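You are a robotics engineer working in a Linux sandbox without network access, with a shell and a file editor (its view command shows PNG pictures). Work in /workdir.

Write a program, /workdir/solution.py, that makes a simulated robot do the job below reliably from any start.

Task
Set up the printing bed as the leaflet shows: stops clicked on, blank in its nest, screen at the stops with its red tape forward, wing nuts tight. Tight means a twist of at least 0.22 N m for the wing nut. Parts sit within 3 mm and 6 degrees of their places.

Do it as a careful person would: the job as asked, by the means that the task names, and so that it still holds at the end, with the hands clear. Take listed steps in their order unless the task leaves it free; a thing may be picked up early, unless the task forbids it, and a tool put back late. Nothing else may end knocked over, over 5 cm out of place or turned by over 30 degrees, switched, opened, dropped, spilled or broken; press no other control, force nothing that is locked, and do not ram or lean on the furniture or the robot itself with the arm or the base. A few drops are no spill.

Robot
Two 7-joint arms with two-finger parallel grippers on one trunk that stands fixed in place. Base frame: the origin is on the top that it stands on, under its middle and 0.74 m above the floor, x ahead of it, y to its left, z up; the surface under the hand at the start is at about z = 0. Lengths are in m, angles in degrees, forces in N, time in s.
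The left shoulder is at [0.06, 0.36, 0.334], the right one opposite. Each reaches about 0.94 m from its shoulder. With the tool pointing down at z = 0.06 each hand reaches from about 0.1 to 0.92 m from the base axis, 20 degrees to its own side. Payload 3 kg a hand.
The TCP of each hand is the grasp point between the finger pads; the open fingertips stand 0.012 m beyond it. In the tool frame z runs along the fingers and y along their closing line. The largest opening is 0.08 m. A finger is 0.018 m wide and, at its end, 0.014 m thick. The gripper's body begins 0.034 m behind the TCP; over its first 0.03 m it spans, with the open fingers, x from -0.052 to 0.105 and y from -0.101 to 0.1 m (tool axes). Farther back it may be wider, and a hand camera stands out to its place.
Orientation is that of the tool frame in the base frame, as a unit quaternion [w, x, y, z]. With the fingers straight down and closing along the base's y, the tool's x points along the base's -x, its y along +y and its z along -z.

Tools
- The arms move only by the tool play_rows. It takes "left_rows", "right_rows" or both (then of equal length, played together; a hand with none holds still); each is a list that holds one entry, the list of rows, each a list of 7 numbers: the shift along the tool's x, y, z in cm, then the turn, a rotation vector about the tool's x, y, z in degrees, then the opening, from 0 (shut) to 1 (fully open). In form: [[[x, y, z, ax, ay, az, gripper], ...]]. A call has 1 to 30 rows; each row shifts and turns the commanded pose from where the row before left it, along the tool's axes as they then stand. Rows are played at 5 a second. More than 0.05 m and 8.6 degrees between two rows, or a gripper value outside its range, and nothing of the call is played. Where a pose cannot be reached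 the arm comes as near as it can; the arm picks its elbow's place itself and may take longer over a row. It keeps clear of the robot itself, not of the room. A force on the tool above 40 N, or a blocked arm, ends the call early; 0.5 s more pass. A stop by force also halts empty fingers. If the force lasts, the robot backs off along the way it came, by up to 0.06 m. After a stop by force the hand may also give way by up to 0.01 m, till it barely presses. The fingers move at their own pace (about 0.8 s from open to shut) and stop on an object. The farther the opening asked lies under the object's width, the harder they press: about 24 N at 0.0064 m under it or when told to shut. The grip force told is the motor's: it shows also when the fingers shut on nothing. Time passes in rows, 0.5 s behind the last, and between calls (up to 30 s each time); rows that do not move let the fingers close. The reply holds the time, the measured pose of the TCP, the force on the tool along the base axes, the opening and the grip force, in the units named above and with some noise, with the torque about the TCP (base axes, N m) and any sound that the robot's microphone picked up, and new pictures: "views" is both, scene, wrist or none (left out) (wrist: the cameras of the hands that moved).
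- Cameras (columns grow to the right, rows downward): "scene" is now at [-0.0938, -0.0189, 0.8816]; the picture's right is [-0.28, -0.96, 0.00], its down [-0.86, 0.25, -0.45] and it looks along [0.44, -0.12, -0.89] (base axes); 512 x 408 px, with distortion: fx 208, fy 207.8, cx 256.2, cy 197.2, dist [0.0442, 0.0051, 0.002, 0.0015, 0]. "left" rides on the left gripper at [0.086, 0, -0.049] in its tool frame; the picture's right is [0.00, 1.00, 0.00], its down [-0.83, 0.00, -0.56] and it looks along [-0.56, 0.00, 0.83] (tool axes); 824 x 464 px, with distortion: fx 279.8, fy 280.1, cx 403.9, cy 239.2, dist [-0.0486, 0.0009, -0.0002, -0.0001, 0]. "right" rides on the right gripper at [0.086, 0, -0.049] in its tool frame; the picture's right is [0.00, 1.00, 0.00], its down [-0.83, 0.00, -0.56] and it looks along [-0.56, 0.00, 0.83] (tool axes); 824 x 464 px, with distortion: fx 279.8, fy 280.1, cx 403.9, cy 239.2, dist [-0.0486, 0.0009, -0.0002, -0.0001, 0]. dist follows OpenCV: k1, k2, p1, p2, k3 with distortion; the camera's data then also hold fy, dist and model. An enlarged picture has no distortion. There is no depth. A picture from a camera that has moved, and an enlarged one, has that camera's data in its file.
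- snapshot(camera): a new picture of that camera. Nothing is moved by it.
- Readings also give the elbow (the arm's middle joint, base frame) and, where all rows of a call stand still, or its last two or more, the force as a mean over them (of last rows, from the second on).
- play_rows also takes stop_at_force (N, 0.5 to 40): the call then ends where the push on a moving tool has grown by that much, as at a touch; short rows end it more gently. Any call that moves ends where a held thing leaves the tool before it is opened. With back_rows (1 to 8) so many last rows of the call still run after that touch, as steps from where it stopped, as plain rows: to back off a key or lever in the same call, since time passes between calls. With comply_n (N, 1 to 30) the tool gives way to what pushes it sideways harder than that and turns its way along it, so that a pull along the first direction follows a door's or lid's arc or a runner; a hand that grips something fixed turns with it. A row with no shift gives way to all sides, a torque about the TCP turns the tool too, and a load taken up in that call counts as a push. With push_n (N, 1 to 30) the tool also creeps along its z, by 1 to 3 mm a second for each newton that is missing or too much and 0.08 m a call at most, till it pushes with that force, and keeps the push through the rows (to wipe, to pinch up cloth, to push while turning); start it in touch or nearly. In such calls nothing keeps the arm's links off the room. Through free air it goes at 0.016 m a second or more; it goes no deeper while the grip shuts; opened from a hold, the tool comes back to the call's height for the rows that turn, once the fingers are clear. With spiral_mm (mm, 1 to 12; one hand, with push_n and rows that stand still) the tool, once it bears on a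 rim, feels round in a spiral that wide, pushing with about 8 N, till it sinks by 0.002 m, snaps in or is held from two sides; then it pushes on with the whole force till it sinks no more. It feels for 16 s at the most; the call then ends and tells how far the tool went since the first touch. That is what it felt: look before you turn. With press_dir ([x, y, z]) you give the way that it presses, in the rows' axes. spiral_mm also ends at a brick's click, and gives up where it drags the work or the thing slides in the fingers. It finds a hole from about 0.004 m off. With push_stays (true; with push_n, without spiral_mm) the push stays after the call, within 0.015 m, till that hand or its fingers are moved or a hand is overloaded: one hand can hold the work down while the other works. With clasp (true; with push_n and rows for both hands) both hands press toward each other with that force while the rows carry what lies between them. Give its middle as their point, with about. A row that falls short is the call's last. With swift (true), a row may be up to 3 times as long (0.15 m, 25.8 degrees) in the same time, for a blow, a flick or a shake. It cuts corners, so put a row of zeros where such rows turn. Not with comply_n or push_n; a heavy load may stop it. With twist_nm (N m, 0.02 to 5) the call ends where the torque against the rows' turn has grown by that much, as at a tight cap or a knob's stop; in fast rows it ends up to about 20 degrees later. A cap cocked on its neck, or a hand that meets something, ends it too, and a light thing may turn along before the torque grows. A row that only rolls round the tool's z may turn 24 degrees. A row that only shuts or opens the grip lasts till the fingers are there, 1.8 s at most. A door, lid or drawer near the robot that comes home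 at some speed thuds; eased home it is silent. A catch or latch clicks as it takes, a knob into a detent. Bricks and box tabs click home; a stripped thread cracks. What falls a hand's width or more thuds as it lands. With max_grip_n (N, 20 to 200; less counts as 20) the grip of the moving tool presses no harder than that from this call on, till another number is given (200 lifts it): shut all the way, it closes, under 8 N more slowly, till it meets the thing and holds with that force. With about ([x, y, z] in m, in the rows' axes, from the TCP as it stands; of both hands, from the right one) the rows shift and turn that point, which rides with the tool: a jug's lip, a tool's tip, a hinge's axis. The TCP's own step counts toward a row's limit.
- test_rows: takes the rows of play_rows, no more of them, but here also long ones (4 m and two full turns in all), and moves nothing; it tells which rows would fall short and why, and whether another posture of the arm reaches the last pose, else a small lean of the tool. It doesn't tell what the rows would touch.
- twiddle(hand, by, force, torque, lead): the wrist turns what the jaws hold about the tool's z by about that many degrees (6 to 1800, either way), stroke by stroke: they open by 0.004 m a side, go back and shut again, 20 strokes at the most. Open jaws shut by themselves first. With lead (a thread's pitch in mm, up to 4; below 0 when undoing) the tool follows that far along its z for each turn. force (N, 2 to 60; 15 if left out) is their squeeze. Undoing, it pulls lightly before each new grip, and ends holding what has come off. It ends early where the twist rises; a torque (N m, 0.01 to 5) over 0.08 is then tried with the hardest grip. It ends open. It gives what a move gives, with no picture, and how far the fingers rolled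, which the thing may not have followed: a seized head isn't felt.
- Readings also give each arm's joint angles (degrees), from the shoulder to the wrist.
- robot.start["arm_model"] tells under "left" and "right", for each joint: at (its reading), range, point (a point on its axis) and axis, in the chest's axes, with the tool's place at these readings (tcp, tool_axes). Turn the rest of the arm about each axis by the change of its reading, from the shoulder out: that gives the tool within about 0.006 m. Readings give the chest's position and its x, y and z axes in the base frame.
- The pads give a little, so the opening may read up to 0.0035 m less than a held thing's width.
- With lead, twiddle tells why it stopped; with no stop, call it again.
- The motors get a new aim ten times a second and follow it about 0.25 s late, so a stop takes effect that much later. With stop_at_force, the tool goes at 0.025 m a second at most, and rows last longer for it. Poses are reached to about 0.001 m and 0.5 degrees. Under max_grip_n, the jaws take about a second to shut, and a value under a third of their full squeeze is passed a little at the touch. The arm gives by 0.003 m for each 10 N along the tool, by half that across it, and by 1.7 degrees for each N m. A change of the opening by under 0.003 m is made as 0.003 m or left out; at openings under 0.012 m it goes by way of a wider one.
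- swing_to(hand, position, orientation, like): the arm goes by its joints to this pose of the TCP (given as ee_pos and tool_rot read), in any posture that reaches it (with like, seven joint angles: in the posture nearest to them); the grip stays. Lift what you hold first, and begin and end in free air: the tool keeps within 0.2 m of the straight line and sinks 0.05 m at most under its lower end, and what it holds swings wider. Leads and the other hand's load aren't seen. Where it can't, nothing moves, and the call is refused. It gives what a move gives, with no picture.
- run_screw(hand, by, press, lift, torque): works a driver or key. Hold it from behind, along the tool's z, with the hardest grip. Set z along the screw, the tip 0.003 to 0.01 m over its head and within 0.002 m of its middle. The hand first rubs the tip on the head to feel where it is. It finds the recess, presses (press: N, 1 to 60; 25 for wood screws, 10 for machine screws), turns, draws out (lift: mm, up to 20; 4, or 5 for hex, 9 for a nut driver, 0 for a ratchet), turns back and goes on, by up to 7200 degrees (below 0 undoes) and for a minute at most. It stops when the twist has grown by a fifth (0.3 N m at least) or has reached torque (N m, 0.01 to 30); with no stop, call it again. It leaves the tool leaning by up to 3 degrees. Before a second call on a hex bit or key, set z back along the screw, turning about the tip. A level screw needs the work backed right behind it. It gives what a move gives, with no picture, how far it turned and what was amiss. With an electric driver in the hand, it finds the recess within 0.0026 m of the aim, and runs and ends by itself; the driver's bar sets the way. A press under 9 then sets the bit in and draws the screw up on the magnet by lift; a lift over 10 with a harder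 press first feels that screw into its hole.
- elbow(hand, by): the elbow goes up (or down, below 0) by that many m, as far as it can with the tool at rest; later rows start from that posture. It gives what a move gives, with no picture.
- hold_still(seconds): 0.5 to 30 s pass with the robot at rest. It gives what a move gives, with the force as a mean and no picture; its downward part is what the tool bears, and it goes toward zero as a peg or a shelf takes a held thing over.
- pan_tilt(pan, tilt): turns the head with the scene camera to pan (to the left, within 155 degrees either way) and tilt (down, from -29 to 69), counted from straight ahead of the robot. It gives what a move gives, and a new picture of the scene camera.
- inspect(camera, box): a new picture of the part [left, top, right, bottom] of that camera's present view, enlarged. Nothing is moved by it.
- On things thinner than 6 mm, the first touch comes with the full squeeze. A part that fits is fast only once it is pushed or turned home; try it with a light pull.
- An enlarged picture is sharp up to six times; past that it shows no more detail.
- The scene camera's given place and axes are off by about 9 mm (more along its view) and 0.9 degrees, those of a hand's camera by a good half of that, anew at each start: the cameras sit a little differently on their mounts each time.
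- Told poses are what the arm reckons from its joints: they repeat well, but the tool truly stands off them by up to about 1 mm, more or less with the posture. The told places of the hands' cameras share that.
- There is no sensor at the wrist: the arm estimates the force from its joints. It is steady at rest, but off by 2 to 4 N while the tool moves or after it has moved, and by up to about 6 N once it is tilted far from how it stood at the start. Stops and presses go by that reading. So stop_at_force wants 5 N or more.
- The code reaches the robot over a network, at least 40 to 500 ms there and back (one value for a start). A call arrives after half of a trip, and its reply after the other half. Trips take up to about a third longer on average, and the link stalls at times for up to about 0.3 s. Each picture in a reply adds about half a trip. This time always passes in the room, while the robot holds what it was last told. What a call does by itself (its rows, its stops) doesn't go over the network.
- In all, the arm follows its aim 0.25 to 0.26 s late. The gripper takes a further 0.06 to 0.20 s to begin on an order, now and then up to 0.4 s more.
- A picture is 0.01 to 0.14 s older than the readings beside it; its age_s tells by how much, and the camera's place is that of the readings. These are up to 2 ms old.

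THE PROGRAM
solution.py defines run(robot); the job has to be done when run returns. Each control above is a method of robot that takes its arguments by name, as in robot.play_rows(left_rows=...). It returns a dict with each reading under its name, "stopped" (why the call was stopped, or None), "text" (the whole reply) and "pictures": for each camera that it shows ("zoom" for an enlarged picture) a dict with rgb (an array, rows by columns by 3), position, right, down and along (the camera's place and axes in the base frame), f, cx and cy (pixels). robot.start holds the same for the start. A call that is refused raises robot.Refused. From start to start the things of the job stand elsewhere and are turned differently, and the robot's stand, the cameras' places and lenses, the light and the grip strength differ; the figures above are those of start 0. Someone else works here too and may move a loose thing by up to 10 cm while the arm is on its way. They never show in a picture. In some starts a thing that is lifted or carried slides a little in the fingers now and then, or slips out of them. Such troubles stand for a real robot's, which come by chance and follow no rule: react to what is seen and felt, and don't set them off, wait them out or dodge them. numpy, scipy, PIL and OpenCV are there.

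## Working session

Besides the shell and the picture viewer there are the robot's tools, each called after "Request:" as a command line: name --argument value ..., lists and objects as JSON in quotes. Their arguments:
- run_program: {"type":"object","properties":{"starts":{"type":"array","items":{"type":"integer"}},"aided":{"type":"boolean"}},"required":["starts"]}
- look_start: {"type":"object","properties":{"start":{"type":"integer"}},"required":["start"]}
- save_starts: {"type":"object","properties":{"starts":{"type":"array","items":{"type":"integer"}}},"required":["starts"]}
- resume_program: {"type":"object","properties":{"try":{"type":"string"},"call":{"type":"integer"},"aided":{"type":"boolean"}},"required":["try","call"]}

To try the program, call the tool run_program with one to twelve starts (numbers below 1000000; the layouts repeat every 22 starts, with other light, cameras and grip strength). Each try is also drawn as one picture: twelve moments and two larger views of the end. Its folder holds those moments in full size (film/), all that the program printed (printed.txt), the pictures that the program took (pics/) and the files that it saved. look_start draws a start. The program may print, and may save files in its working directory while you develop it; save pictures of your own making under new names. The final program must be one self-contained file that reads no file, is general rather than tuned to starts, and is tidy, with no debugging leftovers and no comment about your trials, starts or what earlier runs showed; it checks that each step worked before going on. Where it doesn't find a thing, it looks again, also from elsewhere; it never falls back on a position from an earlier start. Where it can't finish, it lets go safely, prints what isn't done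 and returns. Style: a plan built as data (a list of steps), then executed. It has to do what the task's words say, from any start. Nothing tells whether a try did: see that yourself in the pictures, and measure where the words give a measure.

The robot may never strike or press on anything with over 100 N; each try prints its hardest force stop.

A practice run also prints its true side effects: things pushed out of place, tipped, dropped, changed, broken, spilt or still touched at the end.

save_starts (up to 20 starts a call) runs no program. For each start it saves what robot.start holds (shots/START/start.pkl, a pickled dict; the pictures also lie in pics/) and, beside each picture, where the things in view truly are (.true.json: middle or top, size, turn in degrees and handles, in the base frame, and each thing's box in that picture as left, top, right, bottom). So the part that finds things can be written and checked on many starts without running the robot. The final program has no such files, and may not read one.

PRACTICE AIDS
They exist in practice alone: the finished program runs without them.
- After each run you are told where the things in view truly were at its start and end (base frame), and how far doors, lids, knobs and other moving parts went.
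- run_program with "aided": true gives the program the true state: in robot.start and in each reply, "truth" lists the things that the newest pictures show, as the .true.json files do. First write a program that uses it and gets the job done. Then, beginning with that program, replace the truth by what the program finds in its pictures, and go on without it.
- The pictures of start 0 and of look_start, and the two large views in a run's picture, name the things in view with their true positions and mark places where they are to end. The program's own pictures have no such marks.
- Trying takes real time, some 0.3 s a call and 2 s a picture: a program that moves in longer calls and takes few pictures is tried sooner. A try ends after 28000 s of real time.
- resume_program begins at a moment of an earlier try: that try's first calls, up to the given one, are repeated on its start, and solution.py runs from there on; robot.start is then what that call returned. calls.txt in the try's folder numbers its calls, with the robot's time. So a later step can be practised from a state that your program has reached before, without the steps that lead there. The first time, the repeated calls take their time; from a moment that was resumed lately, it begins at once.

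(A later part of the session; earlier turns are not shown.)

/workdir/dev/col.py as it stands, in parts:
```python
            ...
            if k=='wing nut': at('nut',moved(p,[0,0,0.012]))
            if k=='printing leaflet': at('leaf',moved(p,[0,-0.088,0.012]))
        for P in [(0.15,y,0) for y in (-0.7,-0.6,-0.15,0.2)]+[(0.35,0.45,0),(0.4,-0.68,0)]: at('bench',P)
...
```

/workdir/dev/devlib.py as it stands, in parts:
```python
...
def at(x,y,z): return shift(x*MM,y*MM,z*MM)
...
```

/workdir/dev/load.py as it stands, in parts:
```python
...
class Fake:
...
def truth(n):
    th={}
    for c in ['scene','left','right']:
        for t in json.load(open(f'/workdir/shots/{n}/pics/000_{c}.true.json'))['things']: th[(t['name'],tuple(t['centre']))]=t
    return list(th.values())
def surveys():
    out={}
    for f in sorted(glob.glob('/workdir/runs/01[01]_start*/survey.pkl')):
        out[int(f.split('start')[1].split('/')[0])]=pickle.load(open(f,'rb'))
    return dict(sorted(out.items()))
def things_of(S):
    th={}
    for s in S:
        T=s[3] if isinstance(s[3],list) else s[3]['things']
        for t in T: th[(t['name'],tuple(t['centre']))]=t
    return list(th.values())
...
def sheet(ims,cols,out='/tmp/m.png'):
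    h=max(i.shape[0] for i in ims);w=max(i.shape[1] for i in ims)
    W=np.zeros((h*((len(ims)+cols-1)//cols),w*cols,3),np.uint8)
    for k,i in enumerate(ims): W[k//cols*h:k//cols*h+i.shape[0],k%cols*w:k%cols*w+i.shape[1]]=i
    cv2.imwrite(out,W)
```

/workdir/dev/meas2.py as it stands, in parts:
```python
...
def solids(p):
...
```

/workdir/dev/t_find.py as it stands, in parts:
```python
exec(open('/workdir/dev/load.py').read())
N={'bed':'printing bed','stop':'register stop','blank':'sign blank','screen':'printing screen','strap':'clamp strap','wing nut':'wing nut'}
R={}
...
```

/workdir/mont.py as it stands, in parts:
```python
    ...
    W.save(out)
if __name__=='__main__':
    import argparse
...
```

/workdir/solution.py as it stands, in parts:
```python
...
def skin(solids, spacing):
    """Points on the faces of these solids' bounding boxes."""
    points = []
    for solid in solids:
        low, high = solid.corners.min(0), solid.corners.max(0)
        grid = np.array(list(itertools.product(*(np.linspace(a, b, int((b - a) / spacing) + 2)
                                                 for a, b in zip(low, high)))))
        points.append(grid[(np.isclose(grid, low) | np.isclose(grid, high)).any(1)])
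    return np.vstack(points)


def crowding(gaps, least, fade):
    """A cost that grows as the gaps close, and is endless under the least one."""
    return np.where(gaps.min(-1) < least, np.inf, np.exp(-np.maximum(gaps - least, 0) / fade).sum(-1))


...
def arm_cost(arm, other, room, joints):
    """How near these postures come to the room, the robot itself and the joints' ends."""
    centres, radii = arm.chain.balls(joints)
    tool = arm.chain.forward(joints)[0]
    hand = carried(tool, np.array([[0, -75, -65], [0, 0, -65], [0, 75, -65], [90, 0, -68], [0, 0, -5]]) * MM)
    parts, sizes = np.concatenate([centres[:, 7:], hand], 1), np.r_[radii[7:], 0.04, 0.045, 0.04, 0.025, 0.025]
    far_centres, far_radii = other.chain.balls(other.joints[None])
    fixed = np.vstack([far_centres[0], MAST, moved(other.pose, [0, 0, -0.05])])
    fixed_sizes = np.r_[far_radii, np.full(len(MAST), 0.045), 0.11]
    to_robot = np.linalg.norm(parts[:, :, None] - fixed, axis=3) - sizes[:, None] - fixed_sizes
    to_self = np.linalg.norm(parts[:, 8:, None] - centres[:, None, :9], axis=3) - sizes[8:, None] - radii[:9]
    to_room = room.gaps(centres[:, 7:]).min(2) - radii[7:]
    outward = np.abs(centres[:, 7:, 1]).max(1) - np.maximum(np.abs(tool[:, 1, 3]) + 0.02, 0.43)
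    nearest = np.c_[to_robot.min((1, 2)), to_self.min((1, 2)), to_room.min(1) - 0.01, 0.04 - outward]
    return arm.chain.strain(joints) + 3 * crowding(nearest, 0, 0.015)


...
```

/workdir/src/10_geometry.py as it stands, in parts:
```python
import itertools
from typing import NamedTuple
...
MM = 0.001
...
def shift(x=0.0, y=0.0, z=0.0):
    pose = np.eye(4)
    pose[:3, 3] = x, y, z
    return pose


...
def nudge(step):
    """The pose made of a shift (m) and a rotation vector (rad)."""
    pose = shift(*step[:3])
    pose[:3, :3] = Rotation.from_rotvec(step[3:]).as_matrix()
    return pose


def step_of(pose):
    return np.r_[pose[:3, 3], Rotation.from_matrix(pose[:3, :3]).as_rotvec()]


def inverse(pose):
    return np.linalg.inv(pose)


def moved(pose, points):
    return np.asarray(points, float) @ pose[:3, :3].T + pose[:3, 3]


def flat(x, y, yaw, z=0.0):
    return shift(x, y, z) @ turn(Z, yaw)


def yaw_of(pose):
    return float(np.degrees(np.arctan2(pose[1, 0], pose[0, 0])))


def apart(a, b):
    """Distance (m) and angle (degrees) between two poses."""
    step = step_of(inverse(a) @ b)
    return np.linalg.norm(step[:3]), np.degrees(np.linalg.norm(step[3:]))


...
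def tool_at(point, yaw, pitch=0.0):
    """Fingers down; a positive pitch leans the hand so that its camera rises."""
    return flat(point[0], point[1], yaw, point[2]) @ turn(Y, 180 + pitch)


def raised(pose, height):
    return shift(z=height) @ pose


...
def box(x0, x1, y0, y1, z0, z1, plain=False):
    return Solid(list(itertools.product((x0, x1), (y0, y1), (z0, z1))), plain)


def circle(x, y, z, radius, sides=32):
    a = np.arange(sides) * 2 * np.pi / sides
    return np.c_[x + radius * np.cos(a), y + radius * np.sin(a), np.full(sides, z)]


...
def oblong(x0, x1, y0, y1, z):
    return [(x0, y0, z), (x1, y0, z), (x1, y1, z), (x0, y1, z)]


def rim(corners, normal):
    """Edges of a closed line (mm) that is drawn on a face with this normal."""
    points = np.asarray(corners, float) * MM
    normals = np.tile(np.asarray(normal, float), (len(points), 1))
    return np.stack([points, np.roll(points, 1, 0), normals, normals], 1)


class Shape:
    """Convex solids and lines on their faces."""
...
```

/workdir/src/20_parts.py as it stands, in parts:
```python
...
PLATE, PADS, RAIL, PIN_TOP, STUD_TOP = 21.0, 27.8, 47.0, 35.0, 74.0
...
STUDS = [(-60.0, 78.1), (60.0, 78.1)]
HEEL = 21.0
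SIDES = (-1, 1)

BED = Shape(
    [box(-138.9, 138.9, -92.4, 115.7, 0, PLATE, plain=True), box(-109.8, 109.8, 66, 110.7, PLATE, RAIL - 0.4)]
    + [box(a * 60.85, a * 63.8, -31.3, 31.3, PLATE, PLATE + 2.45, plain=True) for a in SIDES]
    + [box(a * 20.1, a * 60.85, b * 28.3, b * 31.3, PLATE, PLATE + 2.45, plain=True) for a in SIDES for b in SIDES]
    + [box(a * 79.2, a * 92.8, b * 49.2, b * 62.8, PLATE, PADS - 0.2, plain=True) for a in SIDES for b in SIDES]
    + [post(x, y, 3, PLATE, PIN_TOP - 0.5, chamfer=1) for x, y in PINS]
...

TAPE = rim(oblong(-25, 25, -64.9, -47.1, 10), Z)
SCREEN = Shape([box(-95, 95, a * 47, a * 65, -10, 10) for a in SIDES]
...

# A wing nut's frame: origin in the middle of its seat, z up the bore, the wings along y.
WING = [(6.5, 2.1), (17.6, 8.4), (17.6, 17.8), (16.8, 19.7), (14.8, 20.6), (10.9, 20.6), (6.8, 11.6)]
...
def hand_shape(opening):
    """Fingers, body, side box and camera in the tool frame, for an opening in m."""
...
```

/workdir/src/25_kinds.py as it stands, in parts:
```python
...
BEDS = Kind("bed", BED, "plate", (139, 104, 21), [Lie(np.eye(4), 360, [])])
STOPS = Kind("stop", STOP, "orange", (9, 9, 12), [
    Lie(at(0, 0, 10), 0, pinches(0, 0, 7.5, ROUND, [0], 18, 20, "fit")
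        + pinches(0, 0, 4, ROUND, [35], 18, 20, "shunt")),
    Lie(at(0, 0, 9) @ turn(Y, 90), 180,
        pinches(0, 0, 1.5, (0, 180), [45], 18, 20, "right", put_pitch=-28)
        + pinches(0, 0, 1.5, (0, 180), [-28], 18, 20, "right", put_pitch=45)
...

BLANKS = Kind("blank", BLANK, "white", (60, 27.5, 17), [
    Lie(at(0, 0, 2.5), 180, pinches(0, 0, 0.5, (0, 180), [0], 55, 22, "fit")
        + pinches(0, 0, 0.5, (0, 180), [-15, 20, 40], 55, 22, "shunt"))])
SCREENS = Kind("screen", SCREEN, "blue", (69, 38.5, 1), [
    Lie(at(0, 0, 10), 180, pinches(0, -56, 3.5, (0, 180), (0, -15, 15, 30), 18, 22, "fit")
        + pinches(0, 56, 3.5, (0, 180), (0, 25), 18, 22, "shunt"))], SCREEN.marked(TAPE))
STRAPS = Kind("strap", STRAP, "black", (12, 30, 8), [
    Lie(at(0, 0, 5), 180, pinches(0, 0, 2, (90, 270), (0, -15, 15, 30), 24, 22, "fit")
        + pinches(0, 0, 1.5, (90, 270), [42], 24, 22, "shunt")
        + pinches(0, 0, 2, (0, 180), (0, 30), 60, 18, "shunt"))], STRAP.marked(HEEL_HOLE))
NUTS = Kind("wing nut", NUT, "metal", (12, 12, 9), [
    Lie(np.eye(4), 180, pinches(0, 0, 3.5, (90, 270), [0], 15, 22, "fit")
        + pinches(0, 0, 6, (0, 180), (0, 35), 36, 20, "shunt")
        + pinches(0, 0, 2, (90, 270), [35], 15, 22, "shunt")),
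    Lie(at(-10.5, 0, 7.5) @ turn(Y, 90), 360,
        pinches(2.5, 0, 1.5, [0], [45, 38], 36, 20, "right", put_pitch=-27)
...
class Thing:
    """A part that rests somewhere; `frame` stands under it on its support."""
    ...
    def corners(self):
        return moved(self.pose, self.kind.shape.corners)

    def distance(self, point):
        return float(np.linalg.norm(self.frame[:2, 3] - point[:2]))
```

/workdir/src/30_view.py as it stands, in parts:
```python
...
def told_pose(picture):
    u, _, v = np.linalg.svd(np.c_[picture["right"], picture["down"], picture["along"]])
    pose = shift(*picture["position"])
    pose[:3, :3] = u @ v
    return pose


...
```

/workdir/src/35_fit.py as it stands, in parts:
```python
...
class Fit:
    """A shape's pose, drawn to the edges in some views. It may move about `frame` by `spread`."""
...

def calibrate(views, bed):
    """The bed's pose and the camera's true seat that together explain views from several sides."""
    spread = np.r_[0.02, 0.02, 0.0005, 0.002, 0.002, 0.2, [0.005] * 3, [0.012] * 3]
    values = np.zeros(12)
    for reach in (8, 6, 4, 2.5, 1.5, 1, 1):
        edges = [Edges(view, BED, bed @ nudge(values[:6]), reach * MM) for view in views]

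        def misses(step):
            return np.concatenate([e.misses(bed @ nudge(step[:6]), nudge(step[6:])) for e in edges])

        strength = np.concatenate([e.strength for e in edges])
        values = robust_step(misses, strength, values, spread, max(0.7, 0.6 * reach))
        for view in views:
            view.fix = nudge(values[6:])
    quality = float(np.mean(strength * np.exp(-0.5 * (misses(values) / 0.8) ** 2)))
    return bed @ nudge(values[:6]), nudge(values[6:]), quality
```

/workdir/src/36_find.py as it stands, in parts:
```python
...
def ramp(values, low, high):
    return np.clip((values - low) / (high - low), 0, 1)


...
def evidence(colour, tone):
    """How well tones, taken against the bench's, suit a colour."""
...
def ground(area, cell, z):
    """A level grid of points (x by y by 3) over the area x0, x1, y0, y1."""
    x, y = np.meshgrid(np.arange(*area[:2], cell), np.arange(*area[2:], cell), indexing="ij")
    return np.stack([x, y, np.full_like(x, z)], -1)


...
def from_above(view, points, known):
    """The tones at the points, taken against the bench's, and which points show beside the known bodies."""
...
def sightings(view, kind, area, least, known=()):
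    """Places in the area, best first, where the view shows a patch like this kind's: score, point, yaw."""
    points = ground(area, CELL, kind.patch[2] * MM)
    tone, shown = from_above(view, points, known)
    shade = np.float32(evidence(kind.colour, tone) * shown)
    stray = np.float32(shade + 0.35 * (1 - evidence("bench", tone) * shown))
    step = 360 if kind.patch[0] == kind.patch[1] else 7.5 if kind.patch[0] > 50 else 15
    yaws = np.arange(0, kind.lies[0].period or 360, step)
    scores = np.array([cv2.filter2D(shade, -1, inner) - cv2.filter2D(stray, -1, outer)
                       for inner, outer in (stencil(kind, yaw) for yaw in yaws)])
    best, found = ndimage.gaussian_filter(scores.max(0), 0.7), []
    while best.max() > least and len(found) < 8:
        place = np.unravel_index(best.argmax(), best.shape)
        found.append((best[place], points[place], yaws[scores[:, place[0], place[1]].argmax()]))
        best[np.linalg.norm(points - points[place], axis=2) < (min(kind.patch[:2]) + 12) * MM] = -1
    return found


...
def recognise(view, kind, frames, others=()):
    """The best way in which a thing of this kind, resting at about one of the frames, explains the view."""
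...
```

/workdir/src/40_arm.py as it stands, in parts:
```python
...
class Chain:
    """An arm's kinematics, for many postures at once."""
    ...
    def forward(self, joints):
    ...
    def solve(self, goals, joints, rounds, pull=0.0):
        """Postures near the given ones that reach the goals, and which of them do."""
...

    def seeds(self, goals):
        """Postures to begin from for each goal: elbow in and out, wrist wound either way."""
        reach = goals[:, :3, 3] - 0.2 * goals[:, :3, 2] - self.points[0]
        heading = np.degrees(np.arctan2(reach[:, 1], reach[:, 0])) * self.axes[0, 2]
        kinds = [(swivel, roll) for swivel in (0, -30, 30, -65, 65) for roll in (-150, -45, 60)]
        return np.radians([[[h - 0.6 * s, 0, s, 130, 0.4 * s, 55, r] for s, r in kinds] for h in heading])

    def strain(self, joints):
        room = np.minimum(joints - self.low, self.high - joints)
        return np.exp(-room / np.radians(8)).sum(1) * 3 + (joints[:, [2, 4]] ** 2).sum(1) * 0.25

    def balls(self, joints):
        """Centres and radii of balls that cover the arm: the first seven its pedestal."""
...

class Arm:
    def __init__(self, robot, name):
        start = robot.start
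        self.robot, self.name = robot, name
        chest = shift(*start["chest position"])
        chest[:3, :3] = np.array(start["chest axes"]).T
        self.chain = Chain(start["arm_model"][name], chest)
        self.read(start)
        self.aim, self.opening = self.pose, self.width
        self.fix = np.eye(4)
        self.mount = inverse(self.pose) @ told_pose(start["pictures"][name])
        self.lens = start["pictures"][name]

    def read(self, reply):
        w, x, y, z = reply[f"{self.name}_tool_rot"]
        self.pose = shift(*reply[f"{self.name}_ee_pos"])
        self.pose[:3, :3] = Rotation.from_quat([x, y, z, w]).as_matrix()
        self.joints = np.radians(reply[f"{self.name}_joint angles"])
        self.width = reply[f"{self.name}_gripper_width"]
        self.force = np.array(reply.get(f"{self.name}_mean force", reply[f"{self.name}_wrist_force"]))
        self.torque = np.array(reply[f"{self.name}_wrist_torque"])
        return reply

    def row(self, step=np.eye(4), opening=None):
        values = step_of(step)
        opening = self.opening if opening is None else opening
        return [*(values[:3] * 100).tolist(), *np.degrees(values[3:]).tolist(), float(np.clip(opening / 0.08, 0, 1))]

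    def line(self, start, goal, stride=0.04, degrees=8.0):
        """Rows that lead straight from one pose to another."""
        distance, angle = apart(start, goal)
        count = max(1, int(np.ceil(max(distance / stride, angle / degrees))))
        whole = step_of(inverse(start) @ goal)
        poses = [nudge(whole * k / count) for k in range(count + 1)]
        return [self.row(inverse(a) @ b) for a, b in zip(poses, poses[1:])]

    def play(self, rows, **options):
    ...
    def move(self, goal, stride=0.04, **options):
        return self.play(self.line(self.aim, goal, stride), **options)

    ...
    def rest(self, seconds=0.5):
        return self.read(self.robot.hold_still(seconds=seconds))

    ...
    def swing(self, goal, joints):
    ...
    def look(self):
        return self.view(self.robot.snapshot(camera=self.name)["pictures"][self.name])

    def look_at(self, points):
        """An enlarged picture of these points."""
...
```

```bash
cd /workdir; python3 - <<'EOF'
s=open('/workdir/src/36_find.py').read()
s=s.replace('''    stray = np.float32(shade + 0.35 * (1 - evidence("bench", tone) * shown))''','''    stray = np.float32(shade + 0.35 * (1 - ramp(tone[..., 0], -0.15, -0.08) * shown))''')
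s+='''

class Land:
    """The bench as the views show it: its walls, its bare places, and a bound on the height of the rest."""

    AREA, CELL, SLOPE = (-0.2, 1.1, -1.2, 1.4), 0.01, 1.5

    def __init__(self, views, known):
        self.points = ground(self.AREA, self.CELL, 0)
        bare = seen = np.zeros(self.points.shape[:2], bool)
        for view in views:
            tone, shown = from_above(view, self.points, known)
            bare, seen = bare | shown & (evidence("bench", tone) > 0.3), seen | shown
        square = np.ones((3, 3), bool)
        bare = ndimage.binary_opening(ndimage.binary_closing(bare), square)
        labels, _ = ndimage.label(bare | ~seen & ndimage.binary_fill_holes(seen))
        bare &= labels == np.bincount(labels[bare]).argmax()
        x, y = self.points[bare].T[:2] / MM
        left, right, front = np.percentile(y, 99.9), np.percentile(y, 0.1), max(x.max(), 760)
        self.walls = Shape([box(-300, 1500, left, left + 500, 0, 1500), box(-300, 1500, right - 500, right, 0, 1500),
                            box(front, front + 500, -1500, 1500, 0, 1500)])
        taken = ndimage.binary_opening(seen & ~bare & (self.points[..., 0] > 0.25), square)
        inward = ndimage.distance_transform_edt(taken) - ndimage.distance_transform_edt(~taken)
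        self.height = np.minimum(0.02 + self.SLOPE * self.CELL * inward, 0.3)
        self.bare = self.CELL * ndimage.distance_transform_edt(bare)

    def gaps(self, points):
        cells = (np.moveaxis(points[..., :2], -1, 0).T - self.AREA[::2]).T / self.CELL
        height = ndimage.map_coordinates(self.height, cells, order=1, mode="nearest")
        return (points[..., 2] - height) / np.hypot(1, self.SLOPE)
'''
open('/workdir/src/36_find.py','w').write(s)
s=open('/workdir/src/25_kinds.py').read()
s=s.replace('"white", (60, 27.5, 17)','"white", (60, 27.5, 5)')
open('/workdir/src/25_kinds.py','w').write(s)
s=open('/workdir/src/20_parts.py').read()
s=s.replace('TAPE = rim(oblong(-25, 25, -64.9, -47.1, 10), Z)','TAPE = rim(oblong(-25, 25, -64, -48, 10), Z)[::2]')
open('/workdir/src/20_parts.py','w').write(s)
EOF
cat > dev/t_land.py <<'EOF'
exec(open('/workdir/dev/load.py').read())
KN={'printing bed':BEDS,'register stop':STOPS,'sign blank':BLANKS,'printing screen':SCREENS,'clamp strap':STRAPS,'wing nut':NUTS}
def true_thing(t):
    k=KN[t['name']]; x,y=t['centre'][:2]
    if k is BEDS: return Thing(k,k.lies[0],flat(x,y,t['yaw'])@shift(y=-0.012))
    if k is NUTS: return Thing(k,k.lies[1],flat(x,y,t['yaw']-90))
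    return Thing(k,k.lies[0],flat(x,y,t['yaw'],0.012*(k is BLANKS)))
def world(n,S):
    T=things_of(S); rb=Fake(n); arms={k:Arm(rb,k) for k in ('left','right')}
    things=[true_thing(t) for t in T if t['name'] in KN]
    views=[arms[a].view(p) for a,p,_,_ in S]
    return arms,things,Land(views,[(t.kind.shape,t.pose) for t in things]),T
if __name__=='__main__':
  ims=[]
  for n,S in surveys().items():
    arms,things,land,T=world(n,S)
    im=np.zeros((*land.height.shape,3),np.uint8); im[...,1]=np.clip(land.bare*1500,0,200)+(land.bare>0)*40; im[...,2]=np.clip(land.height*800,0,255)
    im[...,0]=(land.walls.distance(land.points+[0,0,.1])<0)*160
    im=cv2.resize(im[::-1,::-1],None,fx=2,fy=2,interpolation=cv2.INTER_NEAREST); cv2.putText(im,str(n),(5,20),0,0.6,(255,255,255)); ims.append(im)
    lf=[t for t in T if t['name']=='printing leaflet'][0]; p=flat(*lf['centre'][:2],lf['yaw'])
    pts=moved(p,[[x,-0.0965+0.193*k,0.265*k] for x in (-.21,0,.21) for k in (0,.25,.5,.75,1)])
    print(n,[np.round(s.corners.min(0)[:2],2) for s in land.walls.solids][::2],land.walls.solids[1].corners.max(0)[1].round(2),(land.gaps(pts[None])[0]*1000).round())
  sheet(ims,3)
EOF
python3 dev/t_land.py
```

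```text
0 [array([-0.3 ,  0.54]), array([ 0.8, -1.5])] -1.19 [ -2.  16.  54.  93. 147. -17. -20. -20. -23.  -3.   0.  20.  71. 104. 138.]
1 [array([-0.3 ,  0.54]), array([ 0.8, -1.5])] -1.19 [  6.  20.  54.  90. 126.  -0. -11. -14. -17. -18.   5.  21.  74.  88. 125.]
2 [array([-0.3 ,  0.58]), array([ 0.79, -1.5 ])] -1.18 [ -0.  19.  54. 107. 144.  -7. -17. -20. -23. -19.  -0.  33.  69.  91. 128.]
3 [array([-0.3 ,  0.54]), array([ 0.8, -1.5])] -1.19 [  7.  24.  61.  97. 134.   2. -10. -13. -17.  -0.   8.  30.  95. 101. 138.]
4 [array([-0.3 ,  0.54]), array([ 0.8, -1.5])] -1.19 [  9.  36.  73. 110. 148.  -4. -15. -18. -22. -19.  -1.  15.  52.  88. 131.]
5 [array([-0.3 ,  1.12]), array([ 0.79, -1.5 ])] -0.63 [ -0.  17.  54.  91. 128.  -7. -17. -20. -23. -19.  -0.  34.  54.  91. 128.]
6 [array([-0.3 ,  0.53]), array([ 0.8, -1.5])] -1.19 [  6.  34.  71. 107. 144. -21. -25. -28. -32. -19.  -0.  17.  71.  91. 126.]
7 [array([-0.3 ,  0.54]), array([ 0.8, -1.5])] -1.19 [ -0.  17.  54.  91. 128.  -7. -17. -20. -23.  -2.   3.  17.  51.  83. 119.]
9 [array([-0.3 ,  0.54]), array([ 0.81, -1.5 ])] -1.19 [ 10.  19.  59.  98. 138. -11. -18. -19. -20. -10.   6.  16.  72.  99. 133.]
10 [array([-0.3 ,  0.64]), array([ 0.8, -1.5])] -1.15 [  4.  31.  67. 104. 141.  -9. -17. -21. -24. -19.   1.  35.  57.  94. 131.]
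12 [array([-0.3 ,  0.54]), array([ 0.79, -1.5 ])] -1.19 [ -7.  16.  64.  99. 146. -14. -20. -23. -27. -19.   1.  37.  74.  99. 142.]
15 [array([-0.3 ,  0.52]), array([ 0.79, -1.5 ])] -1.19 [ -3.  24.  61.  97. 134. -21. -24. -27. -31.  25.  -2.  27.  71.  88. 124.]
19 [array([-0.3 ,  0.55]), array([ 0.8, -1.5])] -1.19 [  3.  17.  53.  90. 142.   0. -12. -15. -18.   2.  10.  43.  80. 108. 145.]
20 [array([-0.3 ,  0.53]), array([ 0.8, -1.5])] -1.19 [  2.  27.  64. 101. 145.   1. -11. -14. -18. -19.   6.  24.  61.  97. 123.]
```

View /tmp/m.png

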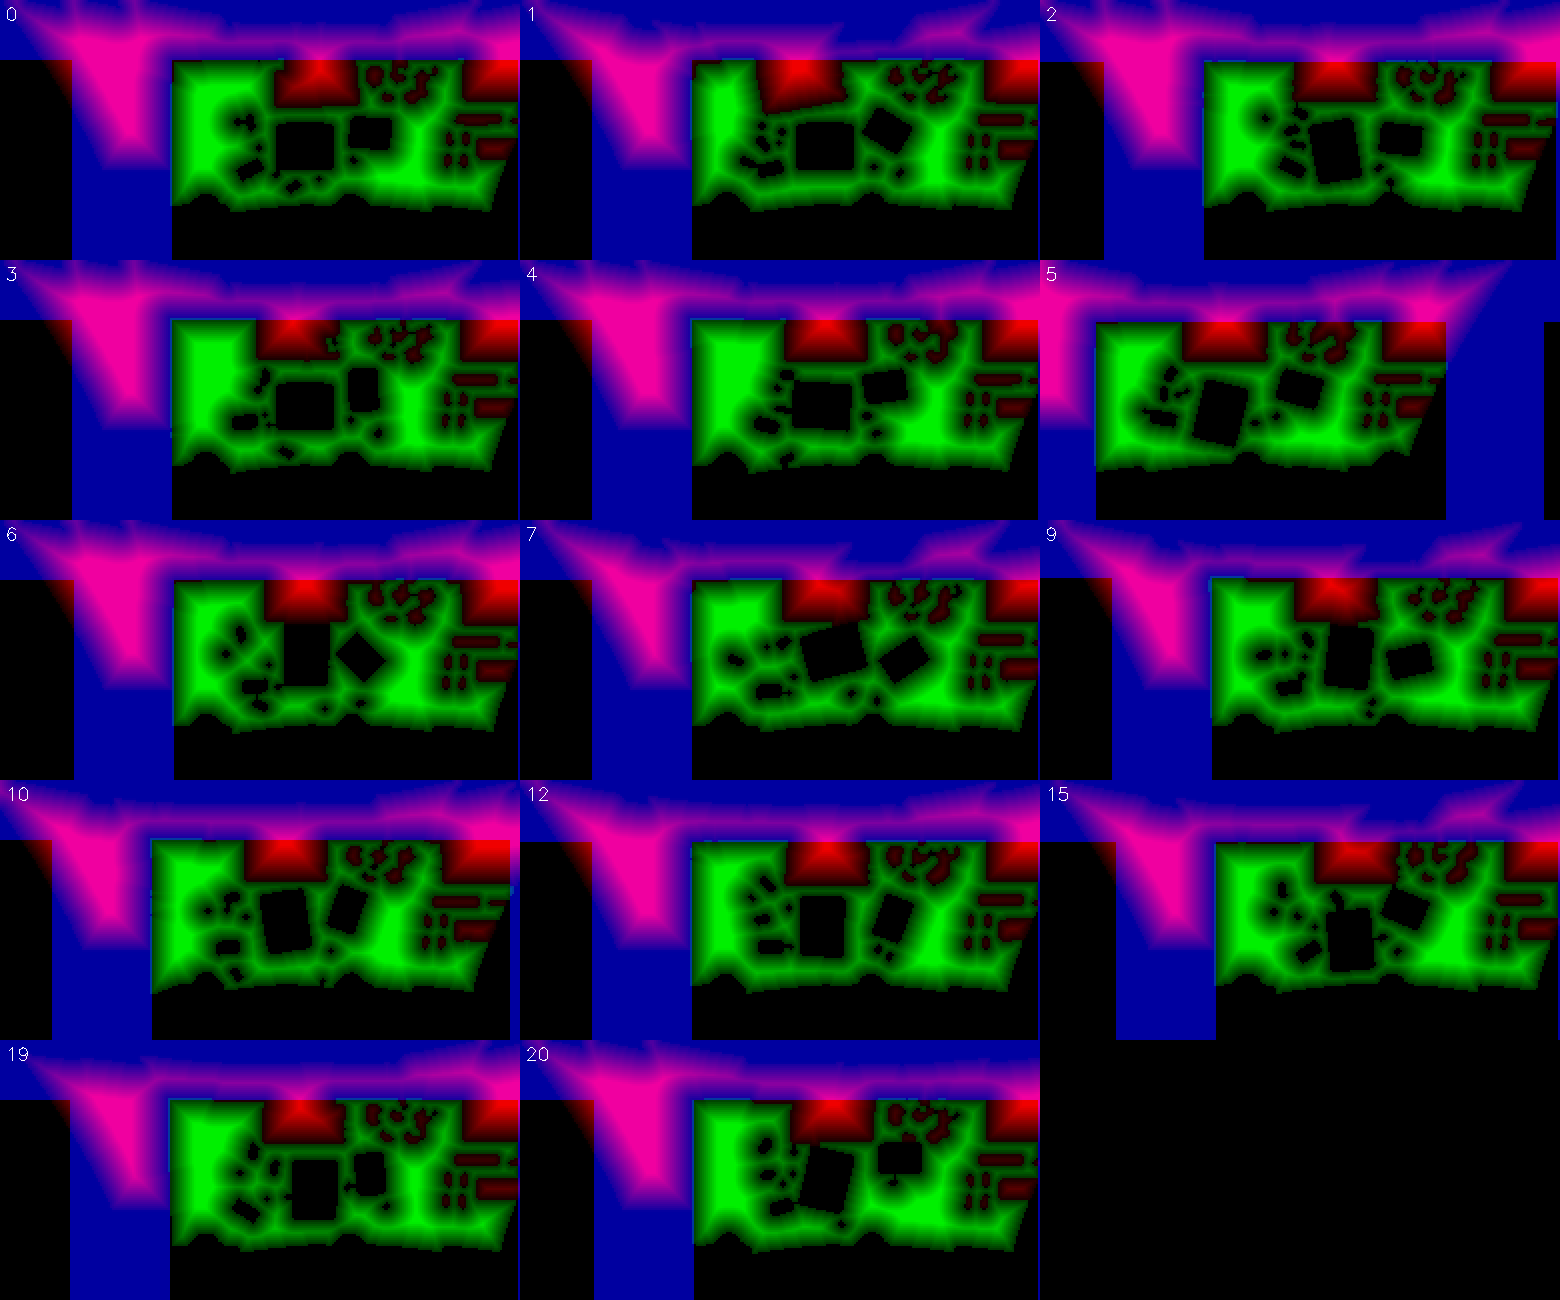

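```bash
cd /workdir; python3 - <<'EOF'
s=open('/workdir/src/36_find.py').read()
a=s.index('class Land')
s=s[:a]+'''class Land:
    """The bench as the views show it: its walls, and a bound on the height of whatever else stands on it."""

    AREA, CELL = (-0.2, 1.1, -1.2, 1.4), 0.01

    def __init__(self, views, known):
        points = ground(self.AREA, self.CELL, 0)
        bare = seen = np.zeros(points.shape[:2], bool)
        for view in views:
            tone, shown = from_above(view, points, known)
            bare, seen = bare | shown & (evidence("bench", tone) > 0.3), seen | shown
        square = np.ones((3, 3), bool)
        bare = ndimage.binary_opening(ndimage.binary_closing(bare), square)
        labels, _ = ndimage.label(bare | ~seen & ndimage.binary_fill_holes(seen))
        bare &= labels == np.bincount(labels[bare]).argmax()
        x, y = points[bare].T[:2] / MM
        (right, left), front = np.percentile(y, [0.1, 99.9]), x.max()
        self.walls = Shape([box(-300, 1500, left, left + 500, 0, 1500), box(-300, 1500, right - 500, right, 0, 1500),
                            box(front, front + 500, -1500, 1500, 0, 1500)])
        taken = ndimage.binary_opening(seen & ~bare & (points[..., 0] > 0.25), square)
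        broad = ndimage.binary_opening(taken, np.ones((12, 12), bool))
        leaning = np.minimum(1.45 * self.CELL * np.cumsum(broad, 0), 0.28) * broad
        height = np.maximum(0.03 * (taken & ~ndimage.binary_dilation(broad, square, 2)), leaning)
        levels = np.arange(0, 0.46, self.CELL)
        self.field = self.CELL * (ndimage.distance_transform_edt(levels >= height[..., None]) - 0.7)

    def gaps(self, points):
        cells = (points - [*self.AREA[::2], 0]) / self.CELL
        return ndimage.map_coordinates(self.field, np.moveaxis(cells, -1, 0), order=1, mode="nearest")
'''
open('/workdir/src/36_find.py','w').write(s)

s=open('/workdir/src/40_arm.py').read()
a=s.index('    def seeds'); b=s.index('    def strain')
s=s[:a]+'''    def seeds(self, goals):
        """Postures to begin from for each goal: elbow up and out to either side, wrist wound either way."""
        reach = goals[:, :3, 3] - 0.2 * goals[:, :3, 2] - self.points[0]
        heading = np.degrees(np.arctan2(reach[:, 1], reach[:, 0])) * self.axes[0, 2]
        kinds = np.array([[-0.7 * swivel, lean, swivel, 135, 0.5 * swivel, 55, roll]
                          for swivel, lean in ((0, 0), (-35, 0), (35, 0), (-75, 30), (75, 30), (-75, -50), (75, -50))
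                          for roll in (-150, -45, 60)])
        return np.radians(kinds + heading[:, None, None] * np.eye(7)[0])

'''+s[b:]
a=s.index('class Arm:'); b=s.index('    def row(')
s=s[:a]+'''class Arm:
    """`pose` is where the tool was last read, `aim` where it was last sent."""

    def __init__(self, robot, name):
        start = robot.start
        self.robot, self.name, self.heard = robot, name, ""
        chest = shift(*start["chest position"])
        chest[:3, :3] = np.array(start["chest axes"]).T
        self.chain = Chain(start["arm_model"][name], chest)
        self.read(start)
        self.aim, self.opening = self.pose, self.width
        self.lens = start["pictures"][name]
        self.mount, self.fix = inverse(self.pose) @ told_pose(self.lens), np.eye(4)
        self.home = tool_at((0.38, self.chain.points[0, 1], 0.6), 0, 20)
        seed = self.chain.seeds(self.home[None])[:, 1]
        self.home_joints = self.chain.solve(self.home[None], seed, 40, pull=0.05)[0][0]

    def read(self, reply):
        w, x, y, z = reply[f"{self.name}_tool_rot"]
        self.pose = shift(*reply[f"{self.name}_ee_pos"])
        self.pose[:3, :3] = Rotation.from_quat([x, y, z, w]).as_matrix()
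        self.joints = np.radians(reply[f"{self.name}_joint angles"])
        self.width = reply[f"{self.name}_gripper_width"]
        self.force = np.array(reply[f"{self.name}_wrist_force"])
        self.heard += "".join(line for line in reply["text"].splitlines() if line.startswith("heard"))
        return reply

'''+s[b:]
open('/workdir/src/40_arm.py','w').write(s)
EOF
cat > src/50_plan.py <<'EOF'


# ---------------------------------------------------------------- choosing postures

MAST = np.array([[-0.005, 0, z] for z in np.arange(0.02, 0.9, 0.06)])


class Room:
    """All that the hands and arms have to keep clear of: the bench, boxes round known bodies, and the rest."""

    def __init__(self, bodies, land=None):
        self.land = land
        backs, halves = [inverse(shift(z=-0.5))], [[3, 3, 0.5]]
        for shape, pose in bodies + ([(land.walls, np.eye(4))] if land else []):
            for solid in shape.solids:
                low, high = solid.corners.min(0), solid.corners.max(0)
                backs.append(inverse(pose @ shift(*(low + high) / 2)))
                halves.append((high - low) / 2)
        self.backs, self.halves = np.array(backs), np.array(halves)

    def gaps(self, points):
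        """Each point's distance from the nearest thing."""
        low, high = points.reshape(-1, 3).min(0), points.reshape(-1, 3).max(0)
        near = self.to_boxes((low + high) / 2, slice(None)) < np.linalg.norm(high - low) / 2 + 0.15
        near[0] = True
        gaps = self.to_boxes(points, near).min(-1)
        return np.minimum(gaps, self.land.gaps(points)) if self.land else gaps

    def to_boxes(self, points, chosen):
        backs = self.backs[chosen]
        local = points @ backs[:, :3, :3].reshape(-1, 3).T + backs[:, :3, 3].ravel()
        beyond = np.abs(local.reshape(*points.shape[:-1], -1, 3)) - self.halves[chosen]
        return np.linalg.norm(np.maximum(beyond, 0), axis=-1) + np.minimum(beyond.max(-1), 0)


def skin(solids, spacing):
    """Points on the faces of these solids' bounding boxes."""
    points = []
    for solid in solids:
        low, high = solid.corners.min(0), solid.corners.max(0)
        grid = np.array(list(itertools.product(*(np.linspace(a, b, int((b - a) / spacing) + 2)
                                                 for a, b in zip(low, high)))))
        points.append(grid[(np.isclose(grid, low) | np.isclose(grid, high)).any(1)])
    return np.vstack(points)


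@functools.lru_cache(maxsize=None)
def hand_skin(opening):
    solids = hand_shape(opening).solids
    return skin(solids[:4], 6 * MM), skin(solids[4:], 14 * MM)


def crowding(gaps, least, fade):
    """A cost that grows as the gaps close, and is endless under the least one."""
    return np.where(gaps < least, np.inf, np.exp(-np.maximum(gaps - least, 0) / fade))


def carried(poses, points):
    return points @ poses[:, :3, :3].transpose(0, 2, 1) + poses[:, None, :3, 3]


def hand_cost(room, pose, opening):
    """How near the hand comes to things; the fingertips may all but touch what they stand over."""
    fingers, body = (moved(pose, points) for points in hand_skin(opening))
    fingers[:, 2] = np.maximum(fingers[:, 2] + 0.5 * MM, fingers[:, 2].min() + 0.8 * MM)
    return float(2 * crowding(room.gaps(fingers).min(), 0.3 * MM, 3 * MM)
                 + 3 * crowding(room.gaps(body).min(), 3 * MM, 8 * MM))


def arm_cost(arm, other, room, joints):
    """How near these postures come to the room, the robot itself and the joints' ends."""
    centres, radii = arm.chain.balls(joints)
    tool = arm.chain.forward(joints)[0]
    hand = carried(tool, np.array([[0, -75, -65], [0, 0, -65], [0, 75, -65], [90, 0, -68], [0, 0, -5]]) * MM)
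    parts, sizes = np.concatenate([centres[:, 7:], hand], 1), np.r_[radii[7:], 0.04, 0.045, 0.04, 0.03, 0.025]
    far_centres, far_radii = other.chain.balls(other.home_joints[None])
    fixed = np.vstack([far_centres[0], MAST, moved(other.home, [0, 0, -0.05])])
    fixed_sizes = np.r_[far_radii, np.full(len(MAST), 0.045), 0.11]
    to_robot = np.linalg.norm(parts[:, :, None] - fixed, axis=3) - sizes[:, None] - fixed_sizes
    to_self = np.linalg.norm(parts[:, 8:, None] - centres[:, None, :9], axis=3) - sizes[8:, None] - radii[:9]
    to_room = room.gaps(centres[:, 7:]) - radii[7:] - 0.01
    nearest = np.c_[to_robot.min((1, 2)), to_self.min((1, 2)), to_room.min(1)]
    return arm.chain.strain(joints) + 3 * crowding(nearest, 0, 0.015).sum(1)


def postures(arm, other, room, paths):
    """For each path of poses, the cost of the best way to follow it and the posture to begin in."""
    seeds = arm.chain.seeds(paths[:, -1])
    count = seeds.shape[1]
    goals = np.repeat(paths, count, 0)
    joints, fine = arm.chain.solve(goals[:, -1], seeds.reshape(-1, 7), 25, pull=0.02)
    cost = np.where(fine, 0.0, np.inf)
    for k in reversed(range(paths.shape[1])):
        live = np.flatnonzero(np.isfinite(cost))
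        if len(live):
            joints[live], fine = arm.chain.solve(goals[live, k], joints[live], 6)
            here = np.where(fine, arm_cost(arm, other, room, joints[live]), np.inf)
            cost[live] = np.maximum(cost[live], here)
    cost = (cost + 0.05 * np.abs(joints - arm.joints).max(1)).reshape(-1, count)
    return cost.min(1), joints.reshape(-1, count, 7)[np.arange(len(paths)), cost.argmin(1)]


def swing_is_clear(arm, other, room, start, end, load):
    """Whether the arm, the hand and the load's points stay clear while the joints go from start to end."""
    joints = np.linspace(start, end, 22)[1:-1]
    points = carried(arm.chain.forward(joints)[0], np.vstack([hand_skin(0.08)[1][::7], [0, 0, 0.012], *load]))
    return np.isfinite(arm_cost(arm, other, room, joints)).all() and room.gaps(points).min() > 0.02
EOF
sed -i 's/^import itertools$/import functools\nimport itertools/' src/10_geometry.py
cat > src/60_crew.py <<'EOF'


# ---------------------------------------------------------------- moving about and keeping track

class Trouble(Exception):
    """Something did not go as planned; the step is to be taken up afresh."""


def hover(pose, height=0.14):
    """Above a pose, and a little back along the fingers if these lean."""
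    back = Z - 0.5 * pose[:3, 2]
    return shift(*back / back[2] * height) @ pose


def around(point, radius):
    return point[0] - radius, point[0] + radius, point[1] - radius, point[1] + radius


class Bench:
    """The two arms and what is known of the bench."""

    WANTED = {SCREENS.name: 1, BLANKS.name: 1, STRAPS.name: 2, STOPS.name: 3, NUTS.name: 2}
    SURE = 0.4

    def __init__(self, robot):
        self.arms = [Arm(robot, "left"), Arm(robot, "right")]
        self.skilled = []
        self.bed, self.built, self.land = None, BED, None
        self.loose, self.fixed = [], []

    def other(self, arm):
        return self.arms[arm is self.arms[0]]

    def bodies(self, but=None):
        bed = [] if self.bed is None else [(self.built, self.bed)]
        return bed + self.fixed + [(thing.kind.shape, thing.pose) for thing in self.loose if thing is not but]

    def room(self, but=None):
        return Room(self.bodies(but), self.land)

    def rate(self, arm, paths, openings, but=None):
        """The cost of each path, which begins in free air, and the posture to begin it in."""
        room, paths = self.room(but), np.array(paths)
        cost = np.array([max(hand_cost(room, pose, opening) for pose in path[min(1, len(path) - 1):])
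                         for path, opening in zip(paths, np.broadcast_to(openings, len(paths)))])
        joints, live = np.zeros((len(paths), 7)), np.isfinite(cost)
        if live.any():
            strain, joints[live] = postures(arm, self.other(arm), room, paths[live])
            cost[live] += strain
        return cost, joints

    def rise(self, arm):
        """Straight up out of the work, then on into free air."""
        missing = 0.17 - arm.aim[2, 3]
        if missing > 0.02:
            first = raised(arm.aim, min(0.04, missing / 2))
            arm.play(arm.line(arm.aim, first, 0.02) + arm.line(first, hover(first, 0.17 - first[2, 3])))

    def park(self, arm):
        if apart(arm.aim, arm.home)[0] > 0.01:
            self.rise(arm)
            if not arm.swing(arm.home, arm.home_joints):
                arm.move(raised(arm.aim, 0.12))
                if not arm.swing(arm.home, arm.home_joints):
                    raise Trouble(f"the {arm.name} arm finds no way up")

    def travel(self, arm, pose, joints, load=()):
        """To a pose in free air, by way of the arm's high resting place if the straight way is not clear."""
        other = self.other(arm)
        self.park(other)
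        self.rise(arm)
        if not (swing_is_clear(arm, other, self.room(), arm.joints, joints, load) and arm.swing(pose, joints)):
            self.park(arm)
            if not arm.swing(pose, joints):
                raise Trouble(f"the {arm.name} arm finds no way there")

    def visit(self, arms, poses):
        """Takes whichever arm suits best to the pose that suits it best; returns that arm or None."""
        rated = [(cost, joints, arm, pose) for arm in arms
                 for cost, joints, pose in zip(*self.rate(arm, [[pose] for pose in poses], 0.08), poses)]
        cost, joints, arm, pose = min(rated, key=lambda entry: entry[0])
        try:
            if np.isfinite(cost):
                self.travel(arm, pose, joints)
                arm.rest()
                return arm
        except Trouble:
            pass
        return None

    # ---- the bed

    def spot_bed(self, view, area):
        for _, point, yaw in sightings(view, BEDS, area, 0.3)[:3]:
            guess = flat(point[0], point[1], yaw) @ at(0, -12, 0)
            fit = Fit([view], self.built, guess, reaches=(16, 12, 8, 5, 3, 2))
            if fit.quality > 0.35:
                self.bed = fit.pose
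                return True
        return False

    def find_bed(self):
        area = (0.05, 0.75, -1.0, 1.0)
        for arm in self.arms:
            self.park(arm)
        if any(self.spot_bed(arm.look(), area) for arm in self.arms):
            return
        for y in (0, 0.45, -0.45):
            arm = self.visit(self.arms, [tool_at((0.36, y, 0.45), 0, 20)])
            if arm and self.spot_bed(arm.look(), area):
                return
        raise Trouble("the bed is not to be seen")

    def learn_camera(self, arm):
        """Looks at the bed from several sides, to learn how the camera truly sits on this hand."""
        views, mounts = [], []
        for yaw, pitch, distance in ((0, 34, 0.27), (-70, -8, 0.24), (0, -8, 0.22), (70, -8, 0.24), (170, 20, 0.22)):
            poses = []
            for swerve in (0, -25, 25):
                tool = tool_at((0, 0, 0), yaw + swerve, pitch)
                camera = tool @ arm.mount
                poses.append(shift(*moved(self.bed, [0, 0.012, 0.03]) - distance * camera[:3, 2] - camera[:3, 3]) @ tool)
            if self.visit([arm], [raised(pose, max(0, 0.17 - pose[2, 3])) for pose in poses]):
                views.append(arm.look())
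                mounts.append(step_of(inverse(arm.pose @ arm.mount) @ views[-1].told))
        if len(views) >= 2:
            bed, fix, quality = calibrate(views, self.bed, 1.5 * MM if self.skilled else 20 * MM)
            if quality > 0.45:
                arm.mount, arm.fix = arm.mount @ nudge(np.mean(mounts, 0)), fix
                self.bed = flat(*bed[:2, 3], yaw_of(bed))
                self.skilled.append(arm)

    def refit_bed(self, views, others=(), reaches=(4, 2.5, 1.2, 0.7)):
        """The bed's pose as these views show it; it is loose, and may have shifted."""
        others = [*others, *self.bodies()[1:]]
        fit = Fit(views, self.built, self.bed, np.array([0.01, 0.01, 0.0005, 0, 0, 0.1]), reaches, others=others)
        if fit.quality < 0.3:
            return None
        self.bed = flat(*fit.pose[:2, 3], yaw_of(fit.pose))
        return fit.pose

    # ---- the loose parts

    def supports(self, view, kind, point, yaw):
        """Frames on the known surfaces that the line of sight through the point may meet."""
        room, eye, frames = Room(self.bodies()), view.pose[:3, 3], []
        for level in np.array([0, BLOCK, PLATE, PLATE + 5, PADS + 1, RAIL + 0.5]) * MM:
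            x, y, _ = eye + (point - eye) * (eye[2] - level - kind.patch[2] * MM) / (eye[2] - point[2])
            under, over = room.gaps(np.array([[x, y, level - 1 * MM], [x, y, level + 2 * MM]]))
            if under < 0.6 * MM and over > 0 or kind is BLANKS and level == BLOCK * MM:
                frames.append(flat(x, y, yaw, level))
        return frames

    def close_look(self, arm, thing):
        size = np.hypot(*thing.kind.patch[:2]) * MM + 12 * MM
        return arm.look_at(moved(thing.frame, circle(0, 0, 0, size / MM, 8) * MM).tolist() + thing.corners.tolist())

    def count(self, kind):
        return sum(thing.kind is kind for thing in self.loose)

    def scan(self, arm, kinds, area, least):
        """Adds the parts of these kinds that the arm's camera shows in the area."""
        view = arm.look()
        for kind in kinds:
            known = self.bodies()[least < 0.4:]
            for _, point, yaw in sightings(view, kind, area, least, known)[:6]:
                if self.count(kind) >= self.WANTED[kind.name] - self.used(kind):
                    break
                frames = self.supports(view, kind, point, yaw)
                if not frames or self.is_known(kind, frames[0]):
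                    continue
                close = self.close_look(arm, Thing(kind, kind.lies[0], frames[0]))
                thing = recognise(close, kind, frames, self.bodies())
                if thing.quality > self.SURE and not self.is_known(kind, thing.frame):
                    self.loose.append(thing)
        return view

    def used(self, kind):
        raise NotImplementedError

    def is_known(self, kind, frame):
        raise NotImplementedError

    def lookouts(self, wide):
        """Poses that overlook the bench round the bed."""
        middle = self.bed[1, 3]
        stands = [(0.35, middle + side, 0.38, 0) for side in (0.28, 0, -0.3)]
        if wide:
            stands += [(0.3, middle + side, 0.3, yaw) for side, yaw in ((0.2, 180), (-0.25, 180), (-0.5, 0), (0.42, 0))]
        return [[tool_at(stand[:3], stand[3] + swerve, 22) for swerve in (0, -20, 20)] for stand in stands]

    def search_area(self):
        return 0.0, 0.72, self.bed[1, 3] - 0.66, self.bed[1, 3] + 0.62

    def survey(self):
        self.find_bed()
        for arm in sorted(self.arms, key=lambda arm: abs(arm.home[1, 3] - self.bed[1, 3])):
            self.learn_camera(arm)
        if not self.skilled:
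            raise Trouble("neither camera shows the bed well")
        views = []
        for poses in self.lookouts(wide=False):
            arm = self.visit(self.skilled, poses)
            if arm:
                views.append(self.scan(arm, PARTS, self.search_area(), 0.5))
        self.land = Land(views, self.bodies())

    def seek(self, kind, near):
        """Looks for a part of this kind, first round the given point."""
        for least, wide in ((0.5, False), (0.2, True), (0.07, True)):
            for poses in sorted(self.lookouts(wide), key=lambda poses: abs(poses[0][1, 3] - near[1])):
                arm = self.visit(self.skilled, poses)
                if arm:
                    self.scan(arm, [kind], self.search_area(), least)
                if self.count(kind):
                    return True
        return False
EOF
python3 - <<'EOF'
s=open('/workdir/src/35_fit.py').read()
s=s.replace('def calibrate(views, bed):','def calibrate(views, bed, doubt):').replace('np.r_[0.02, 0.02, 0.0005, 0.002, 0.002, 0.2,','np.r_[doubt, doubt, 0.0003, 0.002, 0.002, 5 * doubt,')
open('/workdir/src/35_fit.py','w').write(s)
s=open('/workdir/src/20_parts.py').read()
s=s.replace("HEEL = 21.0\n","HEEL, BLOCK = 21.0, 12.0\n")
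open('/workdir/src/20_parts.py','w').write(s)
EOF
cat > dev/t_reach.py <<'EOF'
__name__='x'
exec(open('/workdir/dev/t_land.py').read())
Ss=surveys()
def hov(p): return [hover(raised(p,0.04),0.1),raised(p,0.04),p]
class B(Bench):
    pass
for n in range(22):
    T=truth(n); rb=Fake(n); b=B(rb)
    if n in Ss: arms,things,land,T=world(n,Ss[n])
    else: things=[true_thing(t) for t in T if t['name'] in KN]
    b.land=land; b.bed=[t for t in things if t.kind is BEDS][0].frame; b.loose=[t for t in things if t.kind is not BEDS]
    if n not in Ss: b.land=None
    out=[]; t0=time.time()
    for t in list(b.loose):
        if t.kind is NUTS: b.loose=[x for x in b.loose if x.kind is NUTS]
        res={}
        for a in b.arms:
            G=t.lie.grasps; c,j=b.rate(a,[hov(t.frame@g.tool) for g in G],[g.gape for g in G],t)
            for g,ci in zip(G,c):
                key=g.use
                if ci+g.cost<res.get(key,(np.inf,))[0]: res[key]=(ci+g.cost,a.name[0])
        main=res.get('fit',res.get('right',(np.inf,'')))
        if main[0]>4.5 or t.kind is NUTS: out.append(f"{t.kind.name[:5]}{np.round(t.frame[:2,3],2)} {main[0]:.1f}{main[1]}/{res.get('shunt',(np.inf,''))[0]:.1f}{res.get('shunt',(np.inf,''))[1]}")
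    print(n,round(time.time()-t0),*out,sep='  ')
EOF
python3 dev/t_reach.py
```

```text
0  5  wing [ 0.2  -0.21] inf/1.5l  wing [ 0.3  -0.37] 3.9r/1.4l
1  3  wing [ 0.26 -0.37] 3.9l/1.5l  wing [ 0.23 -0.5 ] 5.4r/5.1r
2  3  strap[0.53 0.09] 4.7l/1.2l  wing [ 0.26 -0.3 ] 3.5l/1.4l  wing [ 0.18 -0.36] inf/7.6l
3  3  wing [ 0.3  -0.36] 5.7r/1.4l  wing [ 0.23 -0.49] 6.8r/5.3r
4  3  strap[0.1  0.06] inf/4.5r  wing [ 0.22 -0.38] inf/2.2l  wing [ 0.32 -0.34] 3.6l/1.5l
5  3  wing [0.28 0.32] inf/3.5r  wing [0.32 0.21] 3.0r/1.1r
6  5  wing [ 0.15 -0.23] 3.5l/2.0l  wing [ 0.18 -0.41] inf/4.4l
7  4  wing [ 0.22 -0.26] inf/1.4l  wing [ 0.19 -0.38] inf/5.9l
8  4  wing [ 0.28 -0.31] inf/1.6l  wing [ 0.41 -0.3 ] inf/3.7l
9  3  wing [ 0.18 -0.27] 6.6l/3.4l  wing [ 0.12 -0.25] inf/8.9l
10  3  strap[0.12 0.21] inf/4.2r  wing [ 0.1  -0.22] inf/5.2l  wing [ 0.24 -0.26] 2.9l/1.6l
11  3  wing [ 0.28 -0.31] 4.1l/1.4l  wing [ 0.25 -0.37] 4.4r/1.5l
12  3  wing [ 0.25 -0.4 ] inf/3.3l  wing [ 0.21 -0.45] 6.5r/6.0r
13  3  wing [ 0.21 -0.22] 4.9l/1.9l  wing [ 0.22 -0.29] 2.9l/1.5l
14  5  wing [ 0.29 -0.37] 4.2l/1.4l  wing [ 0.27 -0.29] inf/1.4l
15  3  wing [ 0.31 -0.32] inf/4.3l  wing [ 0.24 -0.39] inf/3.7l
16  3  wing [ 0.13 -0.13] inf/2.0l  wing [ 0.29 -0.26] inf/1.3l
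17  3  wing [ 0.13 -0.18] inf/2.3l  wing [ 0.26 -0.32] 3.1l/1.3l
18  5  wing [ 0.35 -0.28] 3.8l/1.4l  wing [ 0.24 -0.38] inf/1.9l
19  4  wing [ 0.36 -0.34] inf/2.1l  wing [ 0.27 -0.53] 5.9r/3.7r
20  3  wing [ 0.18 -0.21] inf/3.9l  wing [ 0.38 -0.46] 2.8r/2.0r
21  3  wing [ 0.26 -0.24] inf/1.3l  wing [ 0.33 -0.24] 2.8l/1.3l
```

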